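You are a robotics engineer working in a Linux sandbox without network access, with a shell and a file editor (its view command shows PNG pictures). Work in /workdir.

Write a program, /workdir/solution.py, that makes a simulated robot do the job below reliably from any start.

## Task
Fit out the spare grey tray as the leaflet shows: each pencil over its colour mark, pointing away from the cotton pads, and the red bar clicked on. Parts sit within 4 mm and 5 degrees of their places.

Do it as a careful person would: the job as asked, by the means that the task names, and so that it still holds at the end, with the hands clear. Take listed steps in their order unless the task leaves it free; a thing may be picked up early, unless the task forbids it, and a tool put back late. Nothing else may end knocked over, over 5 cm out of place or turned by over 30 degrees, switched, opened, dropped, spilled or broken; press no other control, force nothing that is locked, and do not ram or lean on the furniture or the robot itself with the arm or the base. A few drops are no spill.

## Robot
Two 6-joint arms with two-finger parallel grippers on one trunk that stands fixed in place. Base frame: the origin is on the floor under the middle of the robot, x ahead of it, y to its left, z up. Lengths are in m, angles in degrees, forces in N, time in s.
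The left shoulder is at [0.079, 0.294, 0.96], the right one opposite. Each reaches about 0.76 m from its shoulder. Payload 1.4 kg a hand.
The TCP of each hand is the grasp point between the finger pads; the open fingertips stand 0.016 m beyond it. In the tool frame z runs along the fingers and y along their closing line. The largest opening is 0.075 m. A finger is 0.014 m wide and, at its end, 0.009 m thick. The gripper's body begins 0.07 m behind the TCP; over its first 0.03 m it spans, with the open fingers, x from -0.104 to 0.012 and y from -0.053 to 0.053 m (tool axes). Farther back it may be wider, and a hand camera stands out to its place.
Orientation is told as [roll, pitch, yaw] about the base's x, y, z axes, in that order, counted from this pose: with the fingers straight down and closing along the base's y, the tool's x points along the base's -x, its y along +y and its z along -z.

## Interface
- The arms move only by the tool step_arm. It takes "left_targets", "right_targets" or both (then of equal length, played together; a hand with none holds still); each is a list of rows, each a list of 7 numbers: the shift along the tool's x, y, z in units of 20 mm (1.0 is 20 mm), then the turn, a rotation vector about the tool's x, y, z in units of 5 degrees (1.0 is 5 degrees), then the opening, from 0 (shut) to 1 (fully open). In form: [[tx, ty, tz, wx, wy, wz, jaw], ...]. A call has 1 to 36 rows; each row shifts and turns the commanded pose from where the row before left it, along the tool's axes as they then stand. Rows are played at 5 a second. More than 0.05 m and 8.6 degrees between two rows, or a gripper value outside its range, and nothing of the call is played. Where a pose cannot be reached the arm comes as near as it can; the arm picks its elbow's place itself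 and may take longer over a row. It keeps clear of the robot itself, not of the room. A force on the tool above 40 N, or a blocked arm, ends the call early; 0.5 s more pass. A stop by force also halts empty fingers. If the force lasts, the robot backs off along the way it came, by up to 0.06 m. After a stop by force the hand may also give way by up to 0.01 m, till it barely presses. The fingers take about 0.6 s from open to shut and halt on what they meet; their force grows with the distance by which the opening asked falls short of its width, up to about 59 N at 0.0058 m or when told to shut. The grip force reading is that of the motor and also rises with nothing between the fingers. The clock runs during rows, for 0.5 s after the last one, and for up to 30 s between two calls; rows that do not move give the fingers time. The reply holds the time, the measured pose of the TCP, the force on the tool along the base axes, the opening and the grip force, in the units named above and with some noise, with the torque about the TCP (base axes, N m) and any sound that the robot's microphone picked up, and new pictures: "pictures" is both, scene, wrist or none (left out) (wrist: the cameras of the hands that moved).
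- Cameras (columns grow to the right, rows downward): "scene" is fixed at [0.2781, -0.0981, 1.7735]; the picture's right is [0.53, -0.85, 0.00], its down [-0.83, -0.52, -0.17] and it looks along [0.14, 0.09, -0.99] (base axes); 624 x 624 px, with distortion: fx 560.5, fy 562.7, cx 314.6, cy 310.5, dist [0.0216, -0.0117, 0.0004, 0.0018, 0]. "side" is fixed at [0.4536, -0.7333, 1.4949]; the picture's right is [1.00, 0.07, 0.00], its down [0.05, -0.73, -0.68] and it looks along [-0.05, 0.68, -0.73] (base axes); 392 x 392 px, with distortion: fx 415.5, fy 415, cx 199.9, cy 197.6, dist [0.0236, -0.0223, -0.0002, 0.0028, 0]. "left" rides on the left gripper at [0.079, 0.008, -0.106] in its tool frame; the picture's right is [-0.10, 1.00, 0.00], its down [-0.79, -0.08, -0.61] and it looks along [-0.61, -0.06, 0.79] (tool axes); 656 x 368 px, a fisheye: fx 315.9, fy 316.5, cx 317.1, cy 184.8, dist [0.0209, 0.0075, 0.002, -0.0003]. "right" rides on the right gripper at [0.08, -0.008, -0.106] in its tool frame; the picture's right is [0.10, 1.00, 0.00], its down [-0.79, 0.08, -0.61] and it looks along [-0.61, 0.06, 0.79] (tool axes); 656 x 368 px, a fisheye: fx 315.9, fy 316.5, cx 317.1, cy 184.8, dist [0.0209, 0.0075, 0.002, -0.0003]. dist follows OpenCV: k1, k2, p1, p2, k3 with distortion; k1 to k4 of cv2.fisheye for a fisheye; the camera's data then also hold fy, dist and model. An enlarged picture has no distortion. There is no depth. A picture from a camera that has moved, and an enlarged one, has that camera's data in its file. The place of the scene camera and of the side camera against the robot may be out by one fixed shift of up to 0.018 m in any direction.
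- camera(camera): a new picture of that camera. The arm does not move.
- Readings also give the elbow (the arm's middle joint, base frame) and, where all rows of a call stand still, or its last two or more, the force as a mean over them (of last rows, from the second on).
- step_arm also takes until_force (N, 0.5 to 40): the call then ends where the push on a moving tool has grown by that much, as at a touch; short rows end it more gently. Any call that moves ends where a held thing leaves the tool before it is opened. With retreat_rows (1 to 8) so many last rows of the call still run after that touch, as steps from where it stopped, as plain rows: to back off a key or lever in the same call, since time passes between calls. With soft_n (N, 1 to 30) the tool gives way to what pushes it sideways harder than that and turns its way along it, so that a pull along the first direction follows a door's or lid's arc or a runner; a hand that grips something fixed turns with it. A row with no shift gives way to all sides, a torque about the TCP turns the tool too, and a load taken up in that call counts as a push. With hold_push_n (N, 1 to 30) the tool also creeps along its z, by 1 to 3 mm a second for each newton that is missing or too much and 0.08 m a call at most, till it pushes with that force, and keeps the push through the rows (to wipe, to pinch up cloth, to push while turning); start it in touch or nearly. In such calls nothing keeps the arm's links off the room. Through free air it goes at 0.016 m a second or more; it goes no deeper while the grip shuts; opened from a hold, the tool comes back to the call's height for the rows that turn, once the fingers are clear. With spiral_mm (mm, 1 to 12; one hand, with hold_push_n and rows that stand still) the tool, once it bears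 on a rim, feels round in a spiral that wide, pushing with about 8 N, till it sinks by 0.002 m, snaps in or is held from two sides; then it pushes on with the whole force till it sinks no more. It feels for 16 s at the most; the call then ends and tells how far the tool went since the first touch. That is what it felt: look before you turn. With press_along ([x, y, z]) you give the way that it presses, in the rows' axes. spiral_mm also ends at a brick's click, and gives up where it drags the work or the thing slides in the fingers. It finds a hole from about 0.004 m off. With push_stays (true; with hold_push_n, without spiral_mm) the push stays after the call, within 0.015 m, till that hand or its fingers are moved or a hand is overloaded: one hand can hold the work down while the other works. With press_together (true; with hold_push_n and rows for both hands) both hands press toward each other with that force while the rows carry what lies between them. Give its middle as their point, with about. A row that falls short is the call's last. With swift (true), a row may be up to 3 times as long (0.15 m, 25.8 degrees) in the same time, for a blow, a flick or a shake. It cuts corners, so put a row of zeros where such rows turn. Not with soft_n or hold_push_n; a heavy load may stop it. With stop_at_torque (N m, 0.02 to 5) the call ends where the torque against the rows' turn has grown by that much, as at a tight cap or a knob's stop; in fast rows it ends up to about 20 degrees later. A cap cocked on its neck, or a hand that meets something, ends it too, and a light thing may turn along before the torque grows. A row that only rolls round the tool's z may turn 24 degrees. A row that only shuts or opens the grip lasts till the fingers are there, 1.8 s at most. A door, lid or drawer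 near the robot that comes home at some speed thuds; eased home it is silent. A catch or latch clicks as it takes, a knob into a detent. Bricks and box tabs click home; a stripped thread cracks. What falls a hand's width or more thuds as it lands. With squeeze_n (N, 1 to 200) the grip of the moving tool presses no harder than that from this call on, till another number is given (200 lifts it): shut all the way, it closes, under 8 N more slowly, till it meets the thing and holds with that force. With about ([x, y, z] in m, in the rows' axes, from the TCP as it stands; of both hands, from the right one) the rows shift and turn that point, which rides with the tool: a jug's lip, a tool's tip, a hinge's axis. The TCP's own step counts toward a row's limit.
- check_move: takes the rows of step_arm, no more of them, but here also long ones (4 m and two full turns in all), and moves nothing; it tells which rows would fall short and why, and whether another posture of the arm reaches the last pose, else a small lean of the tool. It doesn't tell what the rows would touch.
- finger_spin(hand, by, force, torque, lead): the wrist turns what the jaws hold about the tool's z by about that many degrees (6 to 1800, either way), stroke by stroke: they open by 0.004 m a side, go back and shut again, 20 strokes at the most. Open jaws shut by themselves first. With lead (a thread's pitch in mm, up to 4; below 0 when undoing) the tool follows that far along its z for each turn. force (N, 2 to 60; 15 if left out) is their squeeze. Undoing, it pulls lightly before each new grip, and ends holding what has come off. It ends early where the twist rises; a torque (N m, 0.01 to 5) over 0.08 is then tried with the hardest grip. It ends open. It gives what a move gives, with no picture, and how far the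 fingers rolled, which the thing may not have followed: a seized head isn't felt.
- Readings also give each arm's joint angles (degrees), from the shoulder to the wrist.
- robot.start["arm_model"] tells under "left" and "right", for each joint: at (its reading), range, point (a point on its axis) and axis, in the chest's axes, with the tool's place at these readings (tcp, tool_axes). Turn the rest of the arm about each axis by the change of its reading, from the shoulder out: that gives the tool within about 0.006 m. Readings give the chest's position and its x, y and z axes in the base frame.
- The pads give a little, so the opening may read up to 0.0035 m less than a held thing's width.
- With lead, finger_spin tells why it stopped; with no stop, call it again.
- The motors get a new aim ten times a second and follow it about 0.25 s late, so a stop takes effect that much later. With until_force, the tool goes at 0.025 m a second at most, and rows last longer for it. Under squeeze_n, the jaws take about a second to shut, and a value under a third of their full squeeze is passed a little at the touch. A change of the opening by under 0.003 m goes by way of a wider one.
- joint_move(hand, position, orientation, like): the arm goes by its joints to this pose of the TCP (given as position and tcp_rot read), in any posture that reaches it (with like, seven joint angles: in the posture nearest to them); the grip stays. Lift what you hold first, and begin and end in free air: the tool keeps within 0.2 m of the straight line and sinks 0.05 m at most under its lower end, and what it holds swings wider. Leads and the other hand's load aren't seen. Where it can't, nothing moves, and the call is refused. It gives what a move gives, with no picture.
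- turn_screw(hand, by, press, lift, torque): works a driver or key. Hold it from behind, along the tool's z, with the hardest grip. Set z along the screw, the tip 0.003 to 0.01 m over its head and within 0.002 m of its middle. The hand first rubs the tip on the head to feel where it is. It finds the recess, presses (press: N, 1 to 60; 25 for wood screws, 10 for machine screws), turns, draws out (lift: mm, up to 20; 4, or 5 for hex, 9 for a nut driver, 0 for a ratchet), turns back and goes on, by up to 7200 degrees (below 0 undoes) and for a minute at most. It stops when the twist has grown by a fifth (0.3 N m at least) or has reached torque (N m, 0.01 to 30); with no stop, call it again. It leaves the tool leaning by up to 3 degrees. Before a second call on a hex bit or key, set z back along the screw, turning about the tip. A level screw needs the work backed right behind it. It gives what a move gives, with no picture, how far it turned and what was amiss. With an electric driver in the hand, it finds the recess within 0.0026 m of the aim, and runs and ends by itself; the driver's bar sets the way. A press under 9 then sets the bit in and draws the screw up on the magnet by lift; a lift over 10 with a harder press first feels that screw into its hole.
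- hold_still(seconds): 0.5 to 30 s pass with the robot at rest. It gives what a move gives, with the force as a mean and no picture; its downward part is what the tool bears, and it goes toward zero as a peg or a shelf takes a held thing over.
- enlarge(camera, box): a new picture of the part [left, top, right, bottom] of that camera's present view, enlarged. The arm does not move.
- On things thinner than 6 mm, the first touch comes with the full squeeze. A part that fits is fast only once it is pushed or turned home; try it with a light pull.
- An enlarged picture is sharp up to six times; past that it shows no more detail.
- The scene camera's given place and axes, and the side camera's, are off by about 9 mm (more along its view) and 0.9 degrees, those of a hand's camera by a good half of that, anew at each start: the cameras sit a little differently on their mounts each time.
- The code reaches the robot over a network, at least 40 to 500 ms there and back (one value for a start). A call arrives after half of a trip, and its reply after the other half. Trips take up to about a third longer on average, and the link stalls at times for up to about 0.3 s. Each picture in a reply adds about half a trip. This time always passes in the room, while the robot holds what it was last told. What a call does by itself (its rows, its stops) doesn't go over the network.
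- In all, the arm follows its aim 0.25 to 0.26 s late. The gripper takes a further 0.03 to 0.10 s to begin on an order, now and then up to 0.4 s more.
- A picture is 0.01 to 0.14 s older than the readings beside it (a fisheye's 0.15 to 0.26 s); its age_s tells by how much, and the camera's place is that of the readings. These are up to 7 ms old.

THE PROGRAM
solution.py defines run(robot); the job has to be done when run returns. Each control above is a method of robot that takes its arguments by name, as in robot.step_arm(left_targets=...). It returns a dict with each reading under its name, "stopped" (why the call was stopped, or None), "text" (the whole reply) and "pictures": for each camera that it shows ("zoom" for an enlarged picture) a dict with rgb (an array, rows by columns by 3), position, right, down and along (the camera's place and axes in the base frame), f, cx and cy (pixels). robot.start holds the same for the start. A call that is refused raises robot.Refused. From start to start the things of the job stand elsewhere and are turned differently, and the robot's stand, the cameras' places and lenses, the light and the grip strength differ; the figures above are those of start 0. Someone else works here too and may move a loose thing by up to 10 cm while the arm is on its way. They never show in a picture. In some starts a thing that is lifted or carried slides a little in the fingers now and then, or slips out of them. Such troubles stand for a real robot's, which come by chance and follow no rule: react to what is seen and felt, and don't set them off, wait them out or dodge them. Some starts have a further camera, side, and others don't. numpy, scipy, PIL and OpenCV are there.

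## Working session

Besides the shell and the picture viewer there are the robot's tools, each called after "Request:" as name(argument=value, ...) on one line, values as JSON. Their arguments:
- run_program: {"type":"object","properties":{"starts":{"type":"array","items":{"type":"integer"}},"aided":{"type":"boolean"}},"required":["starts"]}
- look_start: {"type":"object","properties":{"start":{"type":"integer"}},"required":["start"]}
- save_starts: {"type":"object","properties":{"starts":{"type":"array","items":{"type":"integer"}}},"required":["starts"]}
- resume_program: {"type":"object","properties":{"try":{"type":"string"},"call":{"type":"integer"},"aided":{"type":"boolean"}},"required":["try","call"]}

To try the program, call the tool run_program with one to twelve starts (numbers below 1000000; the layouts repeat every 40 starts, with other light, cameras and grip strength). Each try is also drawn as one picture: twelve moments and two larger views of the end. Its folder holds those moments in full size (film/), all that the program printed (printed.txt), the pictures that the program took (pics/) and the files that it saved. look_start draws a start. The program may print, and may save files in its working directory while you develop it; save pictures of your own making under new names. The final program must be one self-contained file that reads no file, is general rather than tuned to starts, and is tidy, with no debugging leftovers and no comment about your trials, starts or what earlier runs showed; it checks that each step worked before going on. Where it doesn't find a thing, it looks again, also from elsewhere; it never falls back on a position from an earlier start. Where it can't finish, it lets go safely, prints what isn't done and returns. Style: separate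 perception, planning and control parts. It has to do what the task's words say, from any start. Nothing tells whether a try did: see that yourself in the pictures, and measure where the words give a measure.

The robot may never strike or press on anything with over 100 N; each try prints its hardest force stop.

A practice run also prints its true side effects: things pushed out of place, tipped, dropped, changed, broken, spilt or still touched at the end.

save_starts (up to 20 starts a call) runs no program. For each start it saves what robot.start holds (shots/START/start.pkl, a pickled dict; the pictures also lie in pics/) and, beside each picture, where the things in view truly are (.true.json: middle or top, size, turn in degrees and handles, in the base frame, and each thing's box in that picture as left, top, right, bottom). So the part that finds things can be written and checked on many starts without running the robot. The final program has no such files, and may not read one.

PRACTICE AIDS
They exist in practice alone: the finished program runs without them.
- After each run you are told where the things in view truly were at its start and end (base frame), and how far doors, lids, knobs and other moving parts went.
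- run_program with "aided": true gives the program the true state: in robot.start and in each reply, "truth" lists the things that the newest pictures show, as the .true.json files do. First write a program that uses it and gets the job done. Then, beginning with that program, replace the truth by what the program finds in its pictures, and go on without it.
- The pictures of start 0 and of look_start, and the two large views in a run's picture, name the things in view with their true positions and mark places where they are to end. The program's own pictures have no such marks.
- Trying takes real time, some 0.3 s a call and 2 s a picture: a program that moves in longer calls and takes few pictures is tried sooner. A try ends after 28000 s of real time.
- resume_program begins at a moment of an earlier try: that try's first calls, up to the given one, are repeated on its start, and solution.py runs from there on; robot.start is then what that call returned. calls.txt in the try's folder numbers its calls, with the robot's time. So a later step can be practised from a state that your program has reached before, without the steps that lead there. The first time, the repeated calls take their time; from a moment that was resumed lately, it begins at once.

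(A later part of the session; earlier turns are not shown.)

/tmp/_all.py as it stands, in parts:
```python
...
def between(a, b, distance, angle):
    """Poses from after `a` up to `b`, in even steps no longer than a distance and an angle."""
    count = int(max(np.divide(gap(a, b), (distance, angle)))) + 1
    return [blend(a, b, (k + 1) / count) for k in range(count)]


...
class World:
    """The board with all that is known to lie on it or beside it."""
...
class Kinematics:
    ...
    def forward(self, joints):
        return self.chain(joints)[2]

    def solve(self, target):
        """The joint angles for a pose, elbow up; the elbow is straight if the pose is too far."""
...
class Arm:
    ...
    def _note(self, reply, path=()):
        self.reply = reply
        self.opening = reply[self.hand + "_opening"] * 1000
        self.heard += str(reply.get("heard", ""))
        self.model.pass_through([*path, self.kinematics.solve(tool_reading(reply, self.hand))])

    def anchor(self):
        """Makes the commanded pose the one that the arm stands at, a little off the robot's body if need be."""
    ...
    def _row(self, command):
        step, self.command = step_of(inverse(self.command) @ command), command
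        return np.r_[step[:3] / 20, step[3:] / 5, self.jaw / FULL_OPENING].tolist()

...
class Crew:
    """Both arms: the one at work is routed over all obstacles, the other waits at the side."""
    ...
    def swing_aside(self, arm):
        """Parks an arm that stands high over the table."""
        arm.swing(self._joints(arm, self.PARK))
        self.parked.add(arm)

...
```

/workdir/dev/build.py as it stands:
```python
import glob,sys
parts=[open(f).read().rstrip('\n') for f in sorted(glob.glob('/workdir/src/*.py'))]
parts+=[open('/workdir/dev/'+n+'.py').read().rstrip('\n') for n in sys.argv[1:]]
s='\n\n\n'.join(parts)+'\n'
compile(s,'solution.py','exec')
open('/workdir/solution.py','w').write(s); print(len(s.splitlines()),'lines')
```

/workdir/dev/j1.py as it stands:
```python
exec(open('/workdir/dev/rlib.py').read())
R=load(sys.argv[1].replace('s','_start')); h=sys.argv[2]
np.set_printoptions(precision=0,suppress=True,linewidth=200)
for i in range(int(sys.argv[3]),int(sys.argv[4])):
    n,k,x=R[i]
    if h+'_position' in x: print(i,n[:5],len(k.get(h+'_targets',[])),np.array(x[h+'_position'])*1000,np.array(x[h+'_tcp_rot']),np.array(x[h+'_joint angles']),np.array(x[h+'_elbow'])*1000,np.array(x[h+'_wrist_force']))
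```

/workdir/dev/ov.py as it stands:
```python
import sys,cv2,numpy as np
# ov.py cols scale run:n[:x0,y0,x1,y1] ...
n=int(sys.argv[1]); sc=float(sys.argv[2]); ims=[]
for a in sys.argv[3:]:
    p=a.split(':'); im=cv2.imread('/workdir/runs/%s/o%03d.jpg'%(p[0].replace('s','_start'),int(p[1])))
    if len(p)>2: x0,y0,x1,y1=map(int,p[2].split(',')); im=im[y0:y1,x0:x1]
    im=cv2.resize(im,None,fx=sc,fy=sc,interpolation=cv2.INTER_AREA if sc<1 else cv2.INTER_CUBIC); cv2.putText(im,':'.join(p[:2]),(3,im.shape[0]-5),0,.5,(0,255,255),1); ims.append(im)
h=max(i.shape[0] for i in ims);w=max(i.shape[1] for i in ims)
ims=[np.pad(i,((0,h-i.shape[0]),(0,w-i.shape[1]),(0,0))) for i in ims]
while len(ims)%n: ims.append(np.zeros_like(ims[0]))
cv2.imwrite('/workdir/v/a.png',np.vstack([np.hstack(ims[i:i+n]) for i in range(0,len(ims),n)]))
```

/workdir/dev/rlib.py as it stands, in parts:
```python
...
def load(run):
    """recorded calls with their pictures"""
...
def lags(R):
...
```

```bash
cd /workdir; python - <<'E'
exec(open('/workdir/dev/rlib.py').read())
R=load('032_start14')
print(R[0][2]['arm_model']['right']['range'])
for i in range(429,445):
    x=R[i][2]; print(i,x['right_joint angles'],x['right_wrist_force'],x['right_wrist_torque'],[ (k,v) for k,v in x.items() if 'allow' in k or 'times' in k])
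print(R[436][2]['text'])
# largest wrist pitch with small lag in all runs
import glob
rows=[]
for run in sorted(glob.glob('runs/032_start*')+glob.glob('runs/029_start*')):
    K,L=lags(pickle.load(open(run+'/rec.pkl','rb')))
    for i,h,P,a,b in L:
        if P is not None and (P[-1]-b)[3]>1.8 and P[-1][3]>70: rows.append((run[5:],i,h[0],b.round(),round((P[-1]-b)[3],1)))
    print(run[5:],[(h,round(max(b[3] for i,hh,P,a,b in L if hh==h and P is not None),1)) for h in('left','right')],end=' ')
for r in rows[:40]: print(r)
E
```

```text
[[-148.0, 173.0], [-88.0, 118.0], [0.0, 0.0], [2.0, 175.0], [-88.0, 88.0], [2.0, 178.0], [-118.0, 118.0]]
429 [-7.2, 16.6, 0.0, 137.0, 43.3, 79.7, 55.9] [-0.1, 0.0, -1.1] [-0.03, -0.04, -0.01] [("right joints allow a turn about the tool's z of", [60.0, -190.0])]
430 [51.7, 64.0, 0.0, 52.6, 79.7, 61.1, 47.5] [-0.5, -1.0, -0.4] [0.04, -0.06, -0.03] [("right joints allow a turn about the tool's z of", [70.0, -40.0])]
431 [51.6, 64.7, 0.0, 51.5, 79.4, 61.1, 47.3] [-2.6, -2.9, -0.8] [-0.02, -0.03, 0.0] [("right joints allow a turn about the tool's z of", [70.0, -170.0])]
432 [34.6, 66.6, 0.0, 46.5, 78.5, 96.9, -23.1] [-3.0, -1.5, -0.2] [0.0, -0.03, 0.0] [("right joints allow a turn about the tool's z of", [140.0, -90.0])]
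433 [34.6, 66.6, 0.0, 46.7, 78.3, 97.0, -23.1] [-2.4, -1.3, 0.5] [0.05, -0.03, -0.01] [("right joints allow a turn about the tool's z of", [140.0, -90.0])]
434 [32.9, 69.1, 0.0, 40.7, 76.7, 97.9, -24.4] [-5.9, -3.1, -1.7] [0.18, -0.22, -0.04] [("right joints allow a turn about the tool's z of", [150.0, -90.0])]
435 [32.9, 70.2, 0.0, 38.9, 76.4, 98.0, -24.5] [0.7, 0.7, 1.0] [0.02, -0.03, -0.02] [("right joints allow a turn about the tool's z of", [150.0, -90.0])]
436 [33.0, 71.0, 0.0, 37.7, 76.3, 97.4, -24.4] [3.4, 2.5, -2.0] [0.19, -0.27, 0.02] [("right joints allow a turn about the tool's z of", [140.0, -90.0])]
437 [33.2, 70.6, 0.0, 36.9, 75.0, 97.6, -24.2] [-2.5, -1.6, -0.3] [0.08, -0.11, 0.05] [("right joints allow a turn about the tool's z of", [140.0, -90.0])]
438 [33.1, 69.8, 0.0, 35.9, 74.7, 97.8, -24.7] [-4.8, -3.4, -1.7] [0.26, -0.39, -0.02] [("right joints allow a turn about the tool's z of", [150.0, -90.0])]
439 [33.0, 69.8, 0.0, 33.5, 73.7, 97.9, -24.6] [-3.8, -3.7, -0.2] [0.1, -0.14, -0.02] [("right joints allow a turn about the tool's z of", [150.0, -90.0])]
440 [32.9, 71.8, 0.0, 32.6, 63.9, 98.8, -24.8] [3.5, 2.5, -2.0] [-0.02, -0.03, -0.01] [("right joints allow a turn about the tool's z of", [140.0, -90.0])]
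441 [33.0, 75.0, 0.0, 30.7, 66.0, 98.8, -24.7] [4.9, 3.4, -1.5] [-0.02, 0.0, 0.0] []
442 [33.0, 75.1, 0.0, 33.0, 68.3, 99.0, -25.0] [2.6, 1.8, 0.4] [0.0, 0.03, 0.0] [("right joints allow a turn about the tool's z of", [150.0, -90.0])]
443 [33.1, 76.2, 0.0, 31.4, 68.8, 98.9, -25.0] [3.1, 2.4, 0.2] [0.01, 0.03, -0.04] []
444 [33.0, 74.7, 0.0, 32.3, 69.2, 99.1, -25.5] [-1.5, -1.0, 1.6] [0.05, 0.01, -0.01] [("right joints allow a turn about the tool's z of", [150.0, -90.0])]
time_s: 1189.2
left_position: [0.0626, 0.5531, 1.012]
left_tcp_rot: [-0.4, -0.5, 90.1]
left_wrist_force: [0.0, -0.1, 0.3]
left_wrist_torque: [0.01, -0.01, 0.02]
left_opening: 0.0746
left_grip_force: 0.0
left_joint angles: [-89.8, 5.3, 0.0, 91.7, 82.5, 89.6, 0.3]
left_elbow: [0.0623, 0.342, 1.2263]
right_position: [0.4679, -0.082, 0.7924]
right_tcp_rot: [-4.8, 7.5, 57.4]
right_wrist_force: [3.4, 2.5, -2.0]
right_wrist_torque: [0.19, -0.27, 0.02]
right_opening: 0.0237
right_grip_force: 22.6
right_joint angles: [33.0, 71.0, 0.0, 37.7, 76.3, 97.4, -24.4]
right_elbow: [0.2889, -0.1519, 1.0461]
right joints allow a turn about the tool's z of: [140.0, -90.0]
chest position: [-0.0, -0.0001, 0.9599]
chest axes: [[1.0, 0.0, 0.0], [0.0, 1.0, 0.0], [0.0, 0.0, 1.0]]
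029_start12 [('left', np.float64(83.3)), ('right', np.float64(83.0))] 029_start14 [('left', np.float64(83.2)), ('right', np.float64(83.2))] 029_start2 [('left', np.float64(82.9)), ('right', np.float64(82.7))] 029_start20 [('left', np.float64(82.8)), ('right', np.float64(83.0))] 029_start21 [('left', np.float64(83.0)), ('right', np.float64(82.6))] 029_start22 [('left', np.float64(82.6)), ('right', np.float64(82.6))] 029_start23 [('left', np.float64(83.4)), ('right', np.float64(82.9))] 029_start24 [('left', np.float64(82.9)), ('right', np.float64(82.9))] 029_start3 [('left', np.float64(83.1)), ('right', np.float64(83.3))] 029_start5 [('left', np.float64(83.1)), ('right', np.float64(87.6))] 029_start7 [('left', np.float64(82.9)), ('right', np.float64(82.9))] 029_start8 [('left', np.float64(83.0)), ('right', np.float64(82.7))] 032_start12 [('left', np.float64(83.1)), ('right', np.float64(82.8))] 032_start14 [('left', np.float64(83.1)), ('right', np.float64(83.0))] 032_start20 [('left', np.float64(83.3)), ('right', np.float64(83.2))] 032_start21 [('left', np.float64(83.5)), ('right', np.float64(82.9))] 032_start23 [('left', np.float64(83.2)), ('right', np.float64(83.1))] 032_start24 [('left', np.float64(82.9)), ('right', np.float64(82.8))] 032_start25 [('left', np.float64(82.9)), ('right', np.float64(82.7))] 032_start26 [('left', np.float64(83.5)), ('right', np.float64(82.7))] 032_start27 [('left', np.float64(83.1)), ('right', np.float64(82.9))] 032_start28 [('left', np.float64(83.2)), ('right', np.float64(83.1))] 032_start29 [('left', np.float64(82.8)), ('right', np.float64(83.0))] 032_start8 [('left', np.float64(83.0)), ('right', np.float64(83.0))] ('029_start12', 383, 'r', array([ 49.,  63.,  43.,  77.,  89., -45.]), np.float64(1.9))
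('032_start14', 430, 'r', array([52., 64., 52., 80., 61., 48.]), np.float64(2.4))
('032_start14', 434, 'r', array([ 33.,  69.,  41.,  77.,  98., -24.]), np.float64(7.1))
('032_start14', 436, 'r', array([ 33.,  71.,  38.,  76.,  97., -24.]), np.float64(7.8))
('032_start14', 438, 'r', array([ 33.,  70.,  36.,  75.,  98., -25.]), np.float64(8.8))
('032_start14', 440, 'r', array([ 33.,  72.,  33.,  64.,  99., -25.]), np.float64(23.4))
('032_start14', 442, 'r', array([ 33.,  75.,  33.,  68.,  99., -25.]), np.float64(16.5))
('032_start14', 444, 'r', array([ 33.,  75.,  32.,  69.,  99., -25.]), np.float64(18.4))
('032_start14', 446, 'r', array([ 33.,  75.,  33.,  67.,  99., -26.]), np.float64(20.5))
('032_start14', 448, 'r', array([ 33.,  74.,  34.,  69., 100., -26.]), np.float64(18.6))
('032_start14', 450, 'r', array([ 34.,  74.,  32.,  65., 102., -27.]), np.float64(22.6))
('032_start14', 452, 'r', array([ 34.,  75.,  33.,  68., 103., -27.]), np.float64(17.4))
('032_start14', 454, 'r', array([ 34.,  76.,  33.,  69., 104., -28.]), np.float64(18.7))
('032_start23', 336, 'r', array([ 44.,  66.,  35.,  74.,  85., -48.]), np.float64(2.5))
('032_start23', 338, 'r', array([ 44.,  66.,  39.,  73.,  85., -48.]), np.float64(3.0))
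```

```bash
cd /workdir; cat > dev/x9.py <<'E'
def run(robot):
    np.set_printoptions(precision=1,suppress=True,linewidth=200)
    out=open('out.txt','w')
    W=World(); C=Crew(robot,W)
    for a in C.arms.values(): a.anchor()
    C.swing_aside(C.arms['left'])
    A=C.arms['right']; K=A.kinematics
    def go(q,n=None):
        q=np.array(q,float); a=K.solve(A.command); n=n or int(np.abs(q-a).max()/5)+1
        cmds=[A.command]
        for j in np.linspace(a,q,n+1)[1:]: cmds+=between(cmds[-1],K.forward(j),48,8.4)
        rows=[A._row(c) for c in cmds[1:]]; rows+= [A._row(A.command)]*2
        chk=robot.check_move(right_targets=rows[:36])['text'].replace('\n',' | ')[:200]
        for f in range(0,len(rows),36): r=robot.step_arm(right_targets=rows[f:f+36])
        A._note(r); b=A.model.joints
        print(q,'lag',q-b,'z %.0f'%K.forward(b)[2,3],r['right_wrist_force'],r['right_wrist_torque'],r['stopped'],[v for k,v in r.items() if 'reach' in k],chk,file=out,flush=True)
    for sh,el in((40,60),(50,45),(55,38),(60,38),(64,42),(67,42)):
        for w in (65,72,78,84,78,70):
            go((33,sh,el,w,97,-23))
    go((33,40,60,70,97,-23))
E
python dev/build.py x9
```

```text
2488 lines
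```

Request:
run_program(starts=[14], aided=true)

```text
start 14: the program ran to its end; ended at 70 s after 77 calls; force stops 0; side effects: none; picture: runs/033_start14/film.png
truly, at the start (base frame, m): tray divider middle [0.431, 0.075, 0.761], turned -90.0 degrees; pencil rest middle [0.45, 0.033, 0.757], turned 80.0 degrees; pencil rest middle [0.406, -0.152, 0.757], turned -17.0 degrees; carmine studio pencil middle [0.322, 0.23, 0.767], turned -90.0 degrees; tangerine studio pencil middle [0.436, 0.23, 0.767], turned 90.0 degrees; lemon studio pencil middle [0.208, 0.23, 0.767], turned -90.0 degrees; leaf studio pencil middle [0.398, 0.23, 0.767], turned -90.0 degrees; turquoise studio pencil middle [0.284, 0.23, 0.767], turned 90.0 degrees; cobalt studio pencil middle [0.474, 0.23, 0.767], turned -90.0 degrees; plum studio pencil middle [0.246, 0.23, 0.767], turned -90.0 degrees; blush studio pencil middle [0.36, 0.23, 0.767], turned -90.0 degrees; banded cotton pad bundle middle [0.299, -0.389, 0.757], turned -37.0 degrees; pink block eraser middle [0.288, -0.242, 0.755], turned -14.0 degrees; green block eraser middle [0.305, -0.306, 0.755], turned -84.0 degrees; clip bar middle [0.541, -0.153, 0.747], turned -1.0 degrees; pencil project board middle [0.341, -0.01, 0.754], turned -90.0 degrees
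truly, at the end (base frame, m): tray divider middle [0.431, 0.075, 0.761], turned -90.0 degrees; pencil rest middle [0.45, 0.033, 0.757], turned 80.0 degrees; pencil rest middle [0.406, -0.152, 0.757], turned -17.0 degrees; carmine studio pencil middle [0.322, 0.23, 0.767], turned -90.0 degrees; tangerine studio pencil middle [0.436, 0.23, 0.767], turned 90.0 degrees; lemon studio pencil middle [0.208, 0.23, 0.767], turned -90.0 degrees; leaf studio pencil middle [0.398, 0.23, 0.767], turned -90.0 degrees; turquoise studio pencil middle [0.284, 0.23, 0.767], turned 90.0 degrees; cobalt studio pencil middle [0.474, 0.23, 0.767], turned -90.0 degrees; plum studio pencil middle [0.246, 0.23, 0.767], turned -90.0 degrees; blush studio pencil middle [0.36, 0.23, 0.767], turned -90.0 degrees; banded cotton pad bundle middle [0.299, -0.389, 0.757], turned -37.0 degrees; pink block eraser middle [0.288, -0.242, 0.755], turned -14.0 degrees; green block eraser middle [0.305, -0.306, 0.755], turned -84.0 degrees; clip bar middle [0.541, -0.153, 0.747], turned -1.0 degrees; pencil project board middle [0.341, -0.01, 0.754], turned -90.0 degrees
```

```bash
cd /workdir; cut -c1-230 runs/033_start14/out.txt
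```

```text
[ 33.  40.  60.  65.  97. -23.] lag [-0.1  0.9 -1.3  0.5  0.3 -0.5] z 940 [-2.6, -0.8, -0.9] [0.03, -0.01, 0.01] None [] every row is in reach
[ 33.  40.  60.  72.  97. -23.] lag [ 0.   0.7 -1.   0.8  0.5 -0.1] z 939 [-1.2, -1.4, -1.1] [0.02, -0.03, 0.0] None [] every row is in reach
[ 33.  40.  60.  78.  97. -23.] lag [-0.   0.4 -0.   0.   0.3 -0.1] z 943 [-1.5, -1.1, -0.4] [0.05, 0.03, -0.03] None [] every row is in reach
[ 33.  40.  60.  84.  97. -23.] lag [ 0.   0.1 -0.4  1.4  0.3 -0. ] z 942 [0.8, 0.0, 0.1] [0.04, 0.02, -0.01] None [] every row is in reach
[ 33.  40.  60.  78.  97. -23.] lag [ 0.1  0.1 -0.8  0.6  0.1 -0.1] z 938 [1.8, 0.9, 1.4] [-0.02, 0.03, -0.01] None [] every row is in reach
[ 33.  40.  60.  70.  97. -23.] lag [-0.1  0.1  0.2 -0.7 -0.  -0.1] z 940 [-3.0, -1.1, -1.8] [0.0, 0.0, -0.03] None [] every row is in reach
[ 33.  50.  45.  65.  97. -23.] lag [ 0.2  1.1 -1.   0.4 -0.1  0.2] z 936 [-2.2, -1.6, -1.6] [0.0, 0.03, -0.01] None [] every row is in reach
[ 33.  50.  45.  72.  97. -23.] lag [0.1 0.1 0.1 0.9 0.1 0.2] z 929 [1.2, 0.7, 1.0] [0.02, -0.01, 0.0] None [] every row is in reach
[ 33.  50.  45.  78.  97. -23.] lag [ 0.1  0.1 -0.5  0.8  0.1  0.2] z 927 [-0.3, 0.6, 0.3] [0.0, 0.02, -0.01] None [] every row is in reach
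[ 33.  50.  45.  84.  97. -23.] lag [ 0.  -0.   0.1  4.   0.2  0.3] z 929 [-0.1, 0.2, 0.0] [0.09, -0.12, 0.03] None [] every row is in reach
[ 33.  50.  45.  78.  97. -23.] lag [-0.  -0.1  0.3 -0.3  0.1 -0. ] z 928 [-0.2, -1.0, -0.8] [0.02, 0.04, 0.02] None [] every row is in reach
[ 33.  50.  45.  70.  97. -23.] lag [-0.  -0.1 -0.9  0.2  0.  -0.1] z 924 [3.0, 2.0, 1.0] [-0.03, 0.03, 0.0] None [] every row is in reach
[ 33.  55.  38.  65.  97. -23.] lag [-0.1  0.1  0.5 -0.6 -0.2 -0.1] z 926 [-3.4, -2.7, -1.0] [0.01, -0.04, 0.01] None [] every row is in reach
[ 33.  55.  38.  72.  97. -23.] lag [-0.1 -0.2  0.7  0.  -0.1 -0.1] z 921 [0.4, 0.1, 0.6] [0.0, 0.0, -0.02] None [] every row is in reach
[ 33.  55.  38.  78.  97. -23.] lag [-0.1 -0.3  0.1  0.7  0.1 -0. ] z 916 [-3.5, -2.6, -2.0] [0.04, -0.05, 0.0] None [] every row is in reach
[ 33.  55.  38.  84.  97. -23.] lag [-0.2 -0.7  0.5  5.8  0.1  0. ] z 915 [1.4, 1.1, -0.3] [0.14, -0.19, 0.01] None [] every row is in reach
[ 33.  55.  38.  78.  97. -23.] lag [-0.  -0.5 -0.1  0.8  0.1  0. ] z 913 [2.1, 1.2, 0.4] [0.0, -0.03, -0.02] None [] every row is in reach
[ 33.  55.  38.  70.  97. -23.] lag [-0.  -0.1 -1.8  0.6 -0.  -0. ] z 911 [-1.3, -0.3, -0.2] [0.0, 0.03, 0.01] None [] every row is in reach
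[ 33.  60.  38.  65.  97. -23.] lag [-0.1  0.9 -0.5 -0.1  0.  -0.2] z 884 [-0.6, -1.1, -1.0] [-0.04, 0.01, 0.01] None [] every row is in reach
[ 33.  60.  38.  72.  97. -23.] lag [-0.1  0.6 -0.3  0.4  0.  -0.1] z 881 [-1.4, -0.5, 0.5] [0.0, 0.02, 0.01] None [] every row is in reach
[ 33.  60.  38.  78.  97. -23.] lag [-0.2  0.6 -0.5  1.2  0.2 -0. ] z 881 [-2.8, -2.1, -1.5] [0.04, -0.04, 0.04] None [] every row is in reach
[ 33.  60.  38.  84.  97. -23.] lag [-0.2  0.1 -0.2  6.3  0.2 -0. ] z 878 [-2.1, -1.7, -1.6] [0.18, -0.22, 0.03] None [] every row is in reach
[ 33.  60.  38.  78.  97. -23.] lag [-0.1  0.3  0.4  1.5  0.2  0. ] z 882 [-3.2, -1.5, -0.6] [0.07, -0.05, -0.04] None [] every row is in reach
[ 33.  60.  38.  70.  97. -23.] lag [-0.2 -0.1  1.1 -0.7  0.  -0.1] z 881 [0.9, 0.7, 0.9] [0.03, 0.02, 0.03] None [] every row is in reach
[ 33.  64.  42.  65.  97. -23.] lag [-0.1  1.4 -0.6  0.2  0.  -0.1] z 835 [1.3, 0.5, -0.2] [-0.02, 0.05, -0.03] None [] every row is in reach
[ 33.  64.  42.  72.  97. -23.] lag [-0.1  1.2 -2.6  1.2  0.2 -0.1] z 827 [-3.1, -1.4, -0.4] [-0.01, 0.0, -0.03] None [] every row is in reach
[ 33.  64.  42.  78.  97. -23.] lag [-0.2  0.9 -0.4  0.5  0.3  0. ] z 837 [-0.4, -0.1, -0.1] [-0.01, -0.01, -0.03] None [] every row is in reach
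[ 33.  64.  42.  84.  97. -23.] lag [-0.1  0.8 -0.4  5.8  0.4  0.1] z 837 [0.4, 0.1, -1.4] [0.1, -0.17, 0.01] None [] every row is in reach
[ 33.  64.  42.  78.  97. -23.] lag [-0.1  0.9 -1.1  0.8  0.1  0. ] z 834 [-3.7, -0.5, 0.4] [0.05, 0.0, -0.01] None [] every row is in reach
[ 33.  64.  42.  70.  97. -23.] lag [-0.2  0.5  0.2 -0.4 -0.  -0.1] z 832 [-0.2, -0.5, 0.7] [-0.04, 0.09, 0.0] None [] every row is in reach
[ 33.  67.  42.  65.  97. -23.] lag [-0.2  0.7 -0.2 -0.  -0.  -0.3] z 806 [3.6, 3.3, 0.2] [-0.03, 0.08, -0.04] None [] every row is in reach
[ 33.  67.  42.  72.  97. -23.] lag [-0.3  0.6 -0.2  0.1  0.1 -0.2] z 808 [0.6, 1.0, 0.0] [-0.03, 0.04, -0.01] None [] every row is in reach
[ 33.  67.  42.  78.  97. -23.] lag [-0.1  0.6 -1.3  0.8  0.3  0. ] z 809 [-0.4, 0.1, 0.1] [0.02, -0.01, 0.02] None [] every row is in reach
[ 33.  67.  42.  84.  97. -23.] lag [-0.2  0.5 -1.   6.   0.3  0. ] z 810 [-0.2, -0.2, -0.8] [0.14, -0.17, 0.04] None [] every row is in reach
[ 33.  67.  42.  78.  97. -23.] lag [-0.2  0.6 -0.4  0.7  0.1 -0.1] z 812 [-2.9, -1.9, 0.3] [0.01, -0.03, -0.01] None [] every row is in reach
[ 33.  67.  42.  70.  97. -23.] lag [-0.2 -0.2  1.5 -0.8  0.  -0.1] z 807 [-0.3, -0.3, 0.3] [0.0, 0.01, -0.02] None [] every row is in reach
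[ 33.  40.  60.  70.  97. -23.] lag [-0.1 -0.9  0.9 -0.8 -0.1 -0.2] z 936 [3.3, 1.9, 1.7] [-0.04, 0.02, 0.02] None [] every row is in reach
```

```bash
cd /workdir; cat dev/m1.py; python dev/m1.py 032 | cut -c1-200 | head -40
```

```text
import pickle,glob,sys,numpy as np
for d in sorted(sum((glob.glob(f'/workdir/runs/{r}_start*') for r in sys.argv[1:]),[])):
    try: R=pickle.load(open(d+'/rec.pkl','rb'))
    except Exception: continue
    last={}; out=[]; shut=0
    for i,(n,k,x) in enumerate(R):
        if 'left_opening' in x and max(x['left_grip_force'],x['right_grip_force'])>5: shut=i
        T=x.get('truth') or []
        for t in T:
            if 'centre' not in t or 'rest' in t['name']: continue
            c=np.array(t['centre'])*1000; nm=t['name']
            if nm in last and np.linalg.norm(c-last[nm][0])>8 and (shut<last[nm][1] or (abs(c[2]-last[nm][0][2])<10 and np.linalg.norm(c-last[nm][0])<110 and c[2]<775 and last[nm][0][2]<775)): out.append('%s@%d-%d %.0f%s'%(nm[:10],last[nm][1],i,np.linalg.norm(c-last[nm][0]),'*'*(shut<last[nm][1])))
            last[nm]=(c,i)
    if out: print(d[-11:],out[:6])
032_start12 ['banded cot@389-390 9', 'pink block@426-427 12', 'pink block@462-463 9']
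032_start14 ['tray divid@51-52 9', 'carmine st@328-329 9', 'banded cot@379-380 8', 'pink block@399-400 55*', 'pink block@426-427 16', 'pink block@427-428 8']
032_start20 ['banded cot@296-297 8', 'green bloc@318-319 9']
032_start21 ['green bloc@379-380 8', 'pink block@408-409 8']
032_start23 ['green bloc@347-348 8', 'pink block@371-372 8', 'pink block@407-408 9']
032_start24 ['tray divid@55-56 9', 'green bloc@362-363 8']
032_start26 ['banded cot@320-321 8']
032_start27 ['banded cot@382-383 8', 'pink block@458-459 8', 'pink block@467-468 9']
032_start28 ['green bloc@351-352 8', 'clip bar@394-395 8']
032_start29 ['banded cot@345-346 9', 'green bloc@367-368 8', 'green bloc@377-378 9', 'pink block@391-392 8']
/032_start8 ['tray divid@45-46 9', 'banded cot@277-278 8']
```

```bash
cd /workdir; sed -n '/===== cotton/,$p' runs/032_start8/out.txt | grep -v "located\|survey\|look " | cut -c1-165 | head -44; python dev/ov.py 2 0.7 032s8:273 032s8:303; python dev/j1.py 032s8 right 302 309
```

```text
[262 648] ===== cotton pads r1119
[262 648]   plan 14.4 r tip(-2.0 0.0 1.7) z(-1.7 0.0 -9.8) w44.0 open 64 swing (30.0 0.0 0.0)
[268 679]   track cotton pads sh 0.68 n 79 g 0.50 d (-1.6 1.6 0.0 0.3 -0.7 -0.7)   TRUE-est (-0.2 0.5 0.6) tilt 8 h39
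[268 679]   plan 16.5 r tip(0.0 0.0 2.1) z(0.0 0.0 -10.0) w44.0 open 64 swing (30.0 0.0 0.0)
[270 697]   track cotton pads sh 0.68 n 73 g 0.50 d (1.8 1.2 -0.6 0.8 0.8 -0.0)   TRUE-est (1.0 -1.4 0.9) tilt 8 h39
[270 697]   plan 17.3 r tip(0.0 0.0 5.8) z(0.0 0.0 -10.0) w44.0 open 54 swing (30.0 0.0 0.0)
[271 712]    jaw 54.0 -> 54.2 0.1 (-0.1 0.2 -0.2)
[273 716]    creep (0.7 0.2 2.8 0.1 0.1 -0.0) F (1.9 0.1 6.2)
[274 716]    creep (0.7 0.2 2.8 0.1 0.1 -0.0) F (1.6 0.2 6.5)
[275 717]    creep (0.7 0.2 2.8 0.1 0.1 -0.0) F (1.5 0.0 6.7)
[276 718]    creep (0.7 0.2 2.8 0.1 0.1 -0.0) F (1.6 0.4 6.9)
[277 720]    creep (-0.2 0.2 6.3 0.0 0.2 -0.0) F (2.3 0.9 11.1)
[278 726]    jaw 0.0 -> 29.3 7.2 (0.1 -0.1 0.0)
[278 726] PRINT cotton pads: the fingers have not shut on it
[278 726]   free_hands
[279 727]    jaw 34.3 -> 34.5 0.0 (-0.0 0.0 0.0)
[280 728]    creep (1.1 0.0 -1.1 -0.0 -0.1 0.0) F (-0.6 0.2 -1.0)
[282 732]    jaw 50.0 -> 49.6 0.0 (-0.0 -0.0 -0.0)
[282 732] ===== cotton pads r1266
[282 732]   SEARCH cotton pads
[297 760]   track cotton pads sh 0.82 n 73 g 0.37 d (-0.5 0.5 -0.5 0.2 -0.1 0.3)   TRUE-est (1.3 0.2 1.1) tilt 8 h39
[297 760]   STUDY cotton pads True (-70.0 -314.5 7.0 9.0 -6.8 89.1) TRUE-est (1.0 -0.5 4.0) tilt 8 h39
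[297 760]   plan 43.0 r tip(-2.0 0.0 3.0) z(-1.7 0.0 -9.8) w44.0 open 58 swing (30.0 0.0 0.0)
[299 787]   track cotton pads sh 0.77 n 62 g 0.35 d (-2.7 1.4 0.8 -1.1 0.9 -0.5)   TRUE-est (2.4 2.3 3.7) tilt 8 h39
[299 787]   plan 44.3 r tip(2.0 0.0 4.3) z(1.7 0.0 -9.8) w44.0 open 58 swing (30.0 -0.0 0.0)
[301 809]   track cotton pads sh 0.83 n 64 g 0.37 d (6.2 0.9 -0.1 -0.3 0.3 -0.1)   TRUE-est (3.2 -3.9 2.8) tilt 8 h39
[301 809]   plan 46.8 r tip(-17.5 0.0 2.7) z(-1.7 0.0 -9.8) w43.2 open 53 swing (30.0 -0.0 0.0)
[303 826]   track cotton pads sh 0.74 n 76 g 0.30 d (-4.7 -1.7 1.0 0.1 -0.5 -0.1)   TRUE-est (1.7 1.0 2.5) tilt 8 h39
[303 826]   plan 44.4 r tip(2.0 0.0 4.3) z(1.7 0.0 -9.8) w44.0 open 64 swing (30.0 -0.0 0.0)
[305 845]   track cotton pads sh 0.80 n 68 g 0.39 d (4.0 1.1 -0.3 0.0 0.7 0.5)   TRUE-est (2.6 -3.0 2.2) tilt 8 h39
[305 845]   plan 46.1 r tip(-13.5 0.0 4.0) z(1.7 0.0 -9.8) w43.2 open 53 swing (30.0 -0.0 0.0)
[306 856]    jaw 53.2 -> 53.6 0.0 (-0.1 -0.2 -0.0)
[307 857] EXTRA [('right hand out of reach, approached as far as the arm can', "row 3 (row 3: the arm would meet the robot's body; short by 0.005 m and 0.0 degrees)"
[308 858] PRINT cotton pads: the right arm falls short
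[308 858]   free_hands
[309 860]    jaw 58.6 -> 58.8 0.0 (0.0 -0.0 -0.0)
[310 861]    creep (2.2 -0.3 0.7 -0.1 -0.1 0.0) F (0.7 -0.3 -1.9)
[312 864]    jaw 62.0 -> 61.6 0.0 (-0.3 0.1 0.3)
[312 864] ===== cotton pads r1564
[312 864]   SEARCH cotton pads
[327 893]   track cotton pads sh 0.81 n 70 g 0.37 d (0.1 0.3 -0.7 0.3 0.1 0.1)   TRUE-est (1.1 -0.4 1.1) tilt 8 h39
[327 893]   STUDY cotton pads True (-69.9 -313.9 8.1 8.6 -9.0 89.1) TRUE-est (0.9 -1.1 2.9) tilt 8 h39
[327 893]   plan 44.2 r tip(2.0 0.0 5.6) z(1.7 0.0 -9.8) w44.0 open 54 swing (30.0 -0.0 -0.0)
[329 914]   track cotton pads sh 0.73 n 60 g 0.39 d (2.8 2.4 -0.3 -0.3 1.2 -1.1)   TRUE-est (3.2 -3.9 2.6) tilt 8 h39
302 step_ 32 [ 213. -318.  815.] [-31.   2. -86.] [-14.  22.   0. 130.  59.  98.  74.] [ 173. -327. 1207.] [1. 0. 0.]
303 step_ 1 [ 213. -318.  815.] [-31.   2. -86.] [-14.  22.   0. 130.  59.  98.  74.] [ 173. -327. 1207.] [ 1. -1. -1.]
304 step_ 32 [ 216. -320.  815.] [ 34. -19.  83.] [  -8.   22.    0.  128.   65.   75. -102.] [ 180. -318. 1201.] [-0.  0.  1.]
305 step_ 1 [ 216. -320.  815.] [ 34. -19.  83.] [  -8.   22.    0.  128.   65.   75. -102.] [ 180. -318. 1201.] [0. 0. 0.]
306 step_ 2 [ 216. -320.  815.] [ 34. -19.  83.] [  -8.   22.    0.  128.   65.   75. -102.] [ 180. -318. 1201.] [0. 0. 0.]
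307 step_ 4 [ 205. -323.  799.] [ 34. -19.  83.] [  -9.   24.    0.  131.   61.   76. -102.] [ 183. -318. 1204.] [0. 1. 1.]
308 joint 0 [ 205. -322.  799.] [ 34. -19.  83.] [  -9.   24.    0.  131.   61.   76. -102.] [ 183. -318. 1204.] [-1. -0. -0.][ WARN:0@0.036] global loadsave.cpp:275 findDecoder imread_('/workdir/runs/032_start8/o273.jpg'): can't open/read file: check file path/integrity
Traceback (most recent call last):
  File "/workdir/dev/ov.py", line 7, in <module>
    im=cv2.resize(im,None,fx=sc,fy=sc,interpolation=cv2.INTER_AREA if sc<1 else cv2.INTER_CUBIC); cv2.putText(im,':'.join(p[:2]),(3,im.shape[0]-5),0,.5,(0,255,255),1); ims.append(im)
cv2.error: OpenCV(4.12.0) /io/opencv/modules/imgproc/src/resize.cpp:4208: error: (-215:Assertion failed) !ssize.empty() in function 'resize'
```

```bash
cd /workdir; f(){ echo "## $1"; grep -B$3 -A$4 "PRINT $2" runs/032_start$1/out.txt | grep -v "located\|survey\|look \|jaw [1-9]" | cut -c1-140; }; f 27 "cotton" 18 7; f 28 "cotton" 8 7;  f 29 "second" 34 0; f 14 "red pencil" 8 0
```

```text
## 27
[381 947]    creep (-0.7 -0.0 0.4 -0.0 0.1 -0.1) F (0.9 -0.1 1.4)
[382 950]    jaw 0.0 -> 44.3 7.5 (-0.9 0.0 -0.6)
[383 951]    creep (-0.1 0.0 0.5 0.0 -0.2 -0.0) F (-0.3 0.5 -1.5)
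[386 959]   in_hand cotton pads sh 0.74 n 69 g 0.51 d (0.7 0.0 0.5 -1.7 -0.9 0.1)   TRUE-est (0.6 -3.2 1.4) tilt 15 h51
[386 959]   nest (-4.9 0.0 11.9 -0.0 -15.0 -0.0)
[388 963]   in_hand cotton pads sh 0.78 n 76 g 0.61 d (0.0 -0.0 0.0 -1.0 -0.1 0.1)   TRUE-est (-0.2 -3.3 2.0) tilt 14 h49
[389 965]    creep (-0.7 -0.6 -2.0 -0.3 0.0 0.0) F (-2.6 -2.3 0.3)
[390 966]    creep (-0.4 0.3 -0.7 -0.1 0.2 0.2) F (-0.4 0.1 0.2)
[392 970]    creep (1.8 2.4 5.2 0.4 -0.4 -0.0) F (4.7 3.4 -0.1)
[395 974]   in_place cotton pads sh 1.00 n 61 g 0.90 d (-1.3 -0.3 -3.2 -0.0 0.7 0.5)   TRUE-est (0.2 -2.7 2.9) tilt 0 h25
[397 981]   in_place cotton pads sh 0.86 n 59 g 0.26 d (-3.1 -0.7 2.6 0.4 -0.8 0.0)   TRUE-est (-0.5 0.3 0.2) tilt 0 h25
[397 981]   SEEN cotton pads False (-4.3 -1.0 -0.5 0.4 -0.0 0.5) TRUE (0.5 -4.0 -0.3) tilt 0 h25
[397 981] PRINT cotton pads: it does not sit in its place
[397 981]   free_hands
[397 981] ===== cotton pads r1691
[399 985]   in_place cotton pads sh 0.81 n 54 g 0.25 d (-4.7 -0.2 -0.1 0.6 -0.0 0.4)   TRUE-est (0.3 0.7 -0.2) tilt 0 h25
[401 992]   in_place cotton pads sh 0.96 n 73 g 0.78 d (-0.1 -0.2 -0.5 -0.3 1.2 -0.6)   TRUE-est (0.1 0.8 0.3) tilt 0 h25
[401 992]   SEEN cotton pads False (-4.8 -0.4 -0.6 0.3 1.2 -0.2) TRUE (0.5 -4.0 -0.3) tilt 0 h25
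## 28
[288 665]    creep (-1.1 -1.2 -0.4 -0.2 0.2 0.0) F (-2.1 -2.6 2.9)
[290 668]    creep (0.5 0.8 1.7 0.2 -0.3 0.0) F (-0.4 -0.1 -1.0)
[293 672]   in_place cotton pads sh 1.00 n 65 g 0.95 d (-1.9 1.2 -2.8 -0.0 0.5 -0.6)   TRUE-est (-0.3 -3.1 2.5) tilt 0 h25
[295 679]   in_place cotton pads sh 0.85 n 63 g 0.26 d (-2.5 -0.4 2.0 0.2 -0.6 0.2)   TRUE-est (-0.7 -0.6 0.5) tilt 0 h25
[295 679]   SEEN cotton pads False (-4.4 0.8 -0.8 0.1 -0.1 -0.4) TRUE (-1.5 -5.0 -0.3) tilt 0 h25
[295 679] PRINT cotton pads: it does not sit in its place
[295 679]   free_hands
[295 679] ===== cotton pads r1179
[297 684]   in_place cotton pads sh 0.87 n 62 g 0.31 d (-4.5 -0.2 -1.3 0.1 -0.5 -0.2)   TRUE-est (-1.7 -0.5 1.0) tilt 0 h25
[299 690]   in_place cotton pads sh 0.97 n 76 g 0.77 d (-0.1 1.6 0.1 -0.1 1.4 -1.0)   TRUE-est (-0.2 -0.4 0.9) tilt 0 h25
[299 690]   SEEN cotton pads False (-4.6 1.3 -1.2 0.0 0.9 -1.2) TRUE (-1.5 -5.0 -0.3) tilt 0 h25
## 29
[82 214]    creep (-0.7 -0.1 -0.5 -0.0 0.2 -0.0) F (0.3 -0.6 -0.3)
[83 217]    creep (0.7 0.9 4.3 0.2 -0.2 0.2) F (-3.2 -0.8 1.1)
[84 219]    creep (-1.0 -0.5 2.3 -0.2 0.3 0.0) F (-0.3 0.2 2.7)
[86 222]    creep (0.8 0.2 0.7 -0.0 0.1 0.0) F (3.4 1.4 -1.2)
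[90 230]   in_place first pencil rest sh 1.00 n 55 g 0.31 d (-0.4 -0.7 -0.1 0.3 -0.0 -0.0)   TRUE-est (-0.6 0.7 0.2) tilt 0 h18
[90 230]   SEEN first pencil rest True (-0.4 -0.7 -0.1 0.3 -0.0 -0.0) TRUE (-1.0 0.0 0.1) tilt 0 h18
[90 230] ===== second pencil rest r408
[90 230]   plan 12.9 l tip(42.2 0.0 5.0) z(-5.9 0.0 -8.1) w6.0 open 26 swing (-30.0 0.0 0.0)
[95 259]   track second pencil rest sh 0.97 n 30 g 0.61 d (-0.8 -0.9 0.1 -0.4 0.2 0.2)   TRUE-est (-0.7 1.3 0.1) tilt 0 h18
[95 259]   plan 13.0 l tip(42.2 0.0 5.0) z(-5.9 0.0 -8.1) w6.0 open 26 swing (-30.0 0.0 0.0)
[98 275]    creep (0.8 -0.0 0.7 0.1 0.0 0.1) F (-4.5 1.3 0.9)
[99 277]    jaw 0.0 -> 5.0 28.1 (1.9 -0.3 2.5)
[100 279]    creep (0.7 -0.3 2.0 0.0 -0.0 0.0) F (4.0 -1.5 -1.5)
[103 287]   in_hand second pencil rest sh 0.68 n 15 g 0.29 d (5.2 0.3 -0.5 -0.1 0.2 -1.2)   TRUE-est (6.4 -1.5 -1.7) tilt 4 h24
[105 290]   in_hand second pencil rest sh 0.92 n 12 g 0.13 d (-3.6 0.0 -1.7 -0.2 0.3 -0.2) UNSURE  TRUE-est (2.8 -0.9 -0.1) tilt 9 h38
[106 297]    creep (-0.1 -0.4 -1.1 -0.1 0.0 -0.0) F (0.3 0.8 0.8)
[107 300]    creep (0.2 -0.5 -0.8 0.0 -0.2 0.0) F (0.1 0.7 0.5)
[108 302]    creep (0.0 -0.3 6.8 0.1 -0.1 0.1) F (-1.8 2.1 5.2)
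[111 306]   in_hand second pencil rest sh 0.70 n 7 g 0.13 d (-4.9 0.0 0.1 0.2 -0.0 0.3) UNSURE  TRUE-est (1.0 -0.5 7.5) tilt 18 h59
[112 312]    creep (-0.1 0.7 -2.7 0.4 0.3 0.0) F (0.6 -0.5 0.9)
[113 316]    creep (-0.0 3.4 -5.0 0.8 0.4 0.2) F (-0.6 0.3 0.7)
[114 317]    creep (-0.2 3.7 5.8 0.8 0.3 0.2) F (-1.4 2.0 4.4)
[117 322]   in_hand second pencil rest sh 0.70 n 7 g 0.12 d (-5.0 0.0 0.1 0.2 -0.0 0.3) UNSURE  TRUE-est (-0.1 1.6 5.7) tilt 19 h60
[118 328]    creep (0.1 1.2 -2.7 0.4 0.2 0.0) F (0.1 -0.6 0.4)
[119 331]    creep (0.6 3.1 -3.2 0.7 0.3 0.1) F (-1.5 4.9 1.5)
[120 332]    creep (0.6 3.0 6.6 0.6 -0.0 0.1) F (-1.8 2.1 4.4)
[121 334] PRINT second pencil rest: it does not go down its slots
## 14
[323 801]   track red pencil sh 0.93 n 54 g 0.56 d (-0.3 1.2 -0.0 0.1 -0.4 0.1)   TRUE-est (0.8 -0.5 0.5) tilt 7 h8
[323 801]   plan 39.1 l tip(-53.0 0.0 -2.9) z(0.0 0.0 -10.0) w7.1 open 23 swing (0.0 0.0 0.0)
[326 836]    creep (-0.5 0.3 0.7 0.0 -0.2 -0.0) F (-1.6 0.2 0.7)
[327 837]    creep (-0.1 0.4 2.5 0.0 -0.2 -0.0) F (-1.2 0.0 3.0)
[328 839]    jaw 0.0 -> 6.1 24.3 (0.2 -0.2 0.4)
[329 840]    creep (-0.1 0.0 1.9 -0.1 -0.2 -0.0) F (0.7 -0.1 -1.0)
[330 842] PRINT red pencil: it cannot be brought to its place as it is held
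```

```bash
cd /workdir; cat src/00_head.py; sed -n 1,176p src/10_geometry.py | grep -A14 "^def clearance\|^def pivot\|^def levelled\|^def between\|^def gap\|^def heading" | grep -v '^--$' | cat -s
```

```text
import contextlib
import copy
import functools
import itertools
import math
from collections import namedtuple

import cv2
import numpy as np
from scipy import ndimage
from scipy.optimize import linprog
from scipy.spatial import ConvexHull
from scipy.spatial.transform import Rotation
def pivot(point, axis, degrees):
    return shift(*point) @ turn(axis, degrees) @ shift(*-np.asarray(point))

def inverse(t):
    return pose(t[:3, :3].T, -t[:3, :3].T @ t[:3, 3])

def carry(t, points):
    return np.asarray(points, float) @ t[:3, :3].T + t[:3, 3]

def nudge(step):
    """The pose of a small motion: a shift (mm), then a rotation vector (degrees)."""
    return pose(rotation_of(np.radians(step[3:])), step[:3])
def gap(a, b):
    """Distance (mm) and angle (degrees) between two poses."""
    step = step_of(inverse(a) @ b)
    return np.linalg.norm(step[:3]), np.linalg.norm(step[3:])

def blend(a, b, share):
    rotation = a[:3, :3] @ rotation_of(vector_of(a[:3, :3].T @ b[:3, :3]) * share)
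    return pose(rotation, a[:3, 3] + (b[:3, 3] - a[:3, 3]) * share)

def between(a, b, distance, angle):
    """Poses from after `a` up to `b`, in even steps no longer than a distance and an angle."""
    count = int(max(np.divide(gap(a, b), (distance, angle)))) + 1
    return [blend(a, b, (k + 1) / count) for k in range(count)]

def heading(direction):
    return math.degrees(math.atan2(direction[1], direction[0]))

def wrap(degrees, period=360.0):
    return (degrees + period / 2) % period - period / 2

def levelled(t):
    """A pose like `t` whose x is level and whose roll about it is a whole quarter turn."""
    line = shift(*t[:3, 3]) @ turn(Z_AXIS, heading(t[:3, 0]))
    return min((line @ turn(X_AXIS, roll) for roll in (0, 90, -90, 180)), key=lambda p: gap(p, t)[1])

class Solid:
    """A convex body of one material. With `sharp` off, its edges are not used in fits."""

    def __init__(self, corners, material, sharp=True):
        corners = np.asarray(corners, float)
        hull = ConvexHull(corners)
        _, first, face = np.unique(np.round(hull.equations, 4) + 0.0, axis=0,
                                   return_index=True, return_inverse=True)
        face = face.ravel()
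def clearance(solids, points):
    """How far each point lies outside the nearest solid (a lower bound; negative inside)."""
    result = np.full(len(points), np.inf)
    low, high = points.min(0) - 40, points.max(0) + 40
    for solid in solids:
        if (solid.corners.min(0) < high).all() and (solid.corners.max(0) > low).all():
            result = np.minimum(result, (solid.planes[:, :3] @ points.T
                                         + solid.planes[:, 3:]).max(0))
    return result
```

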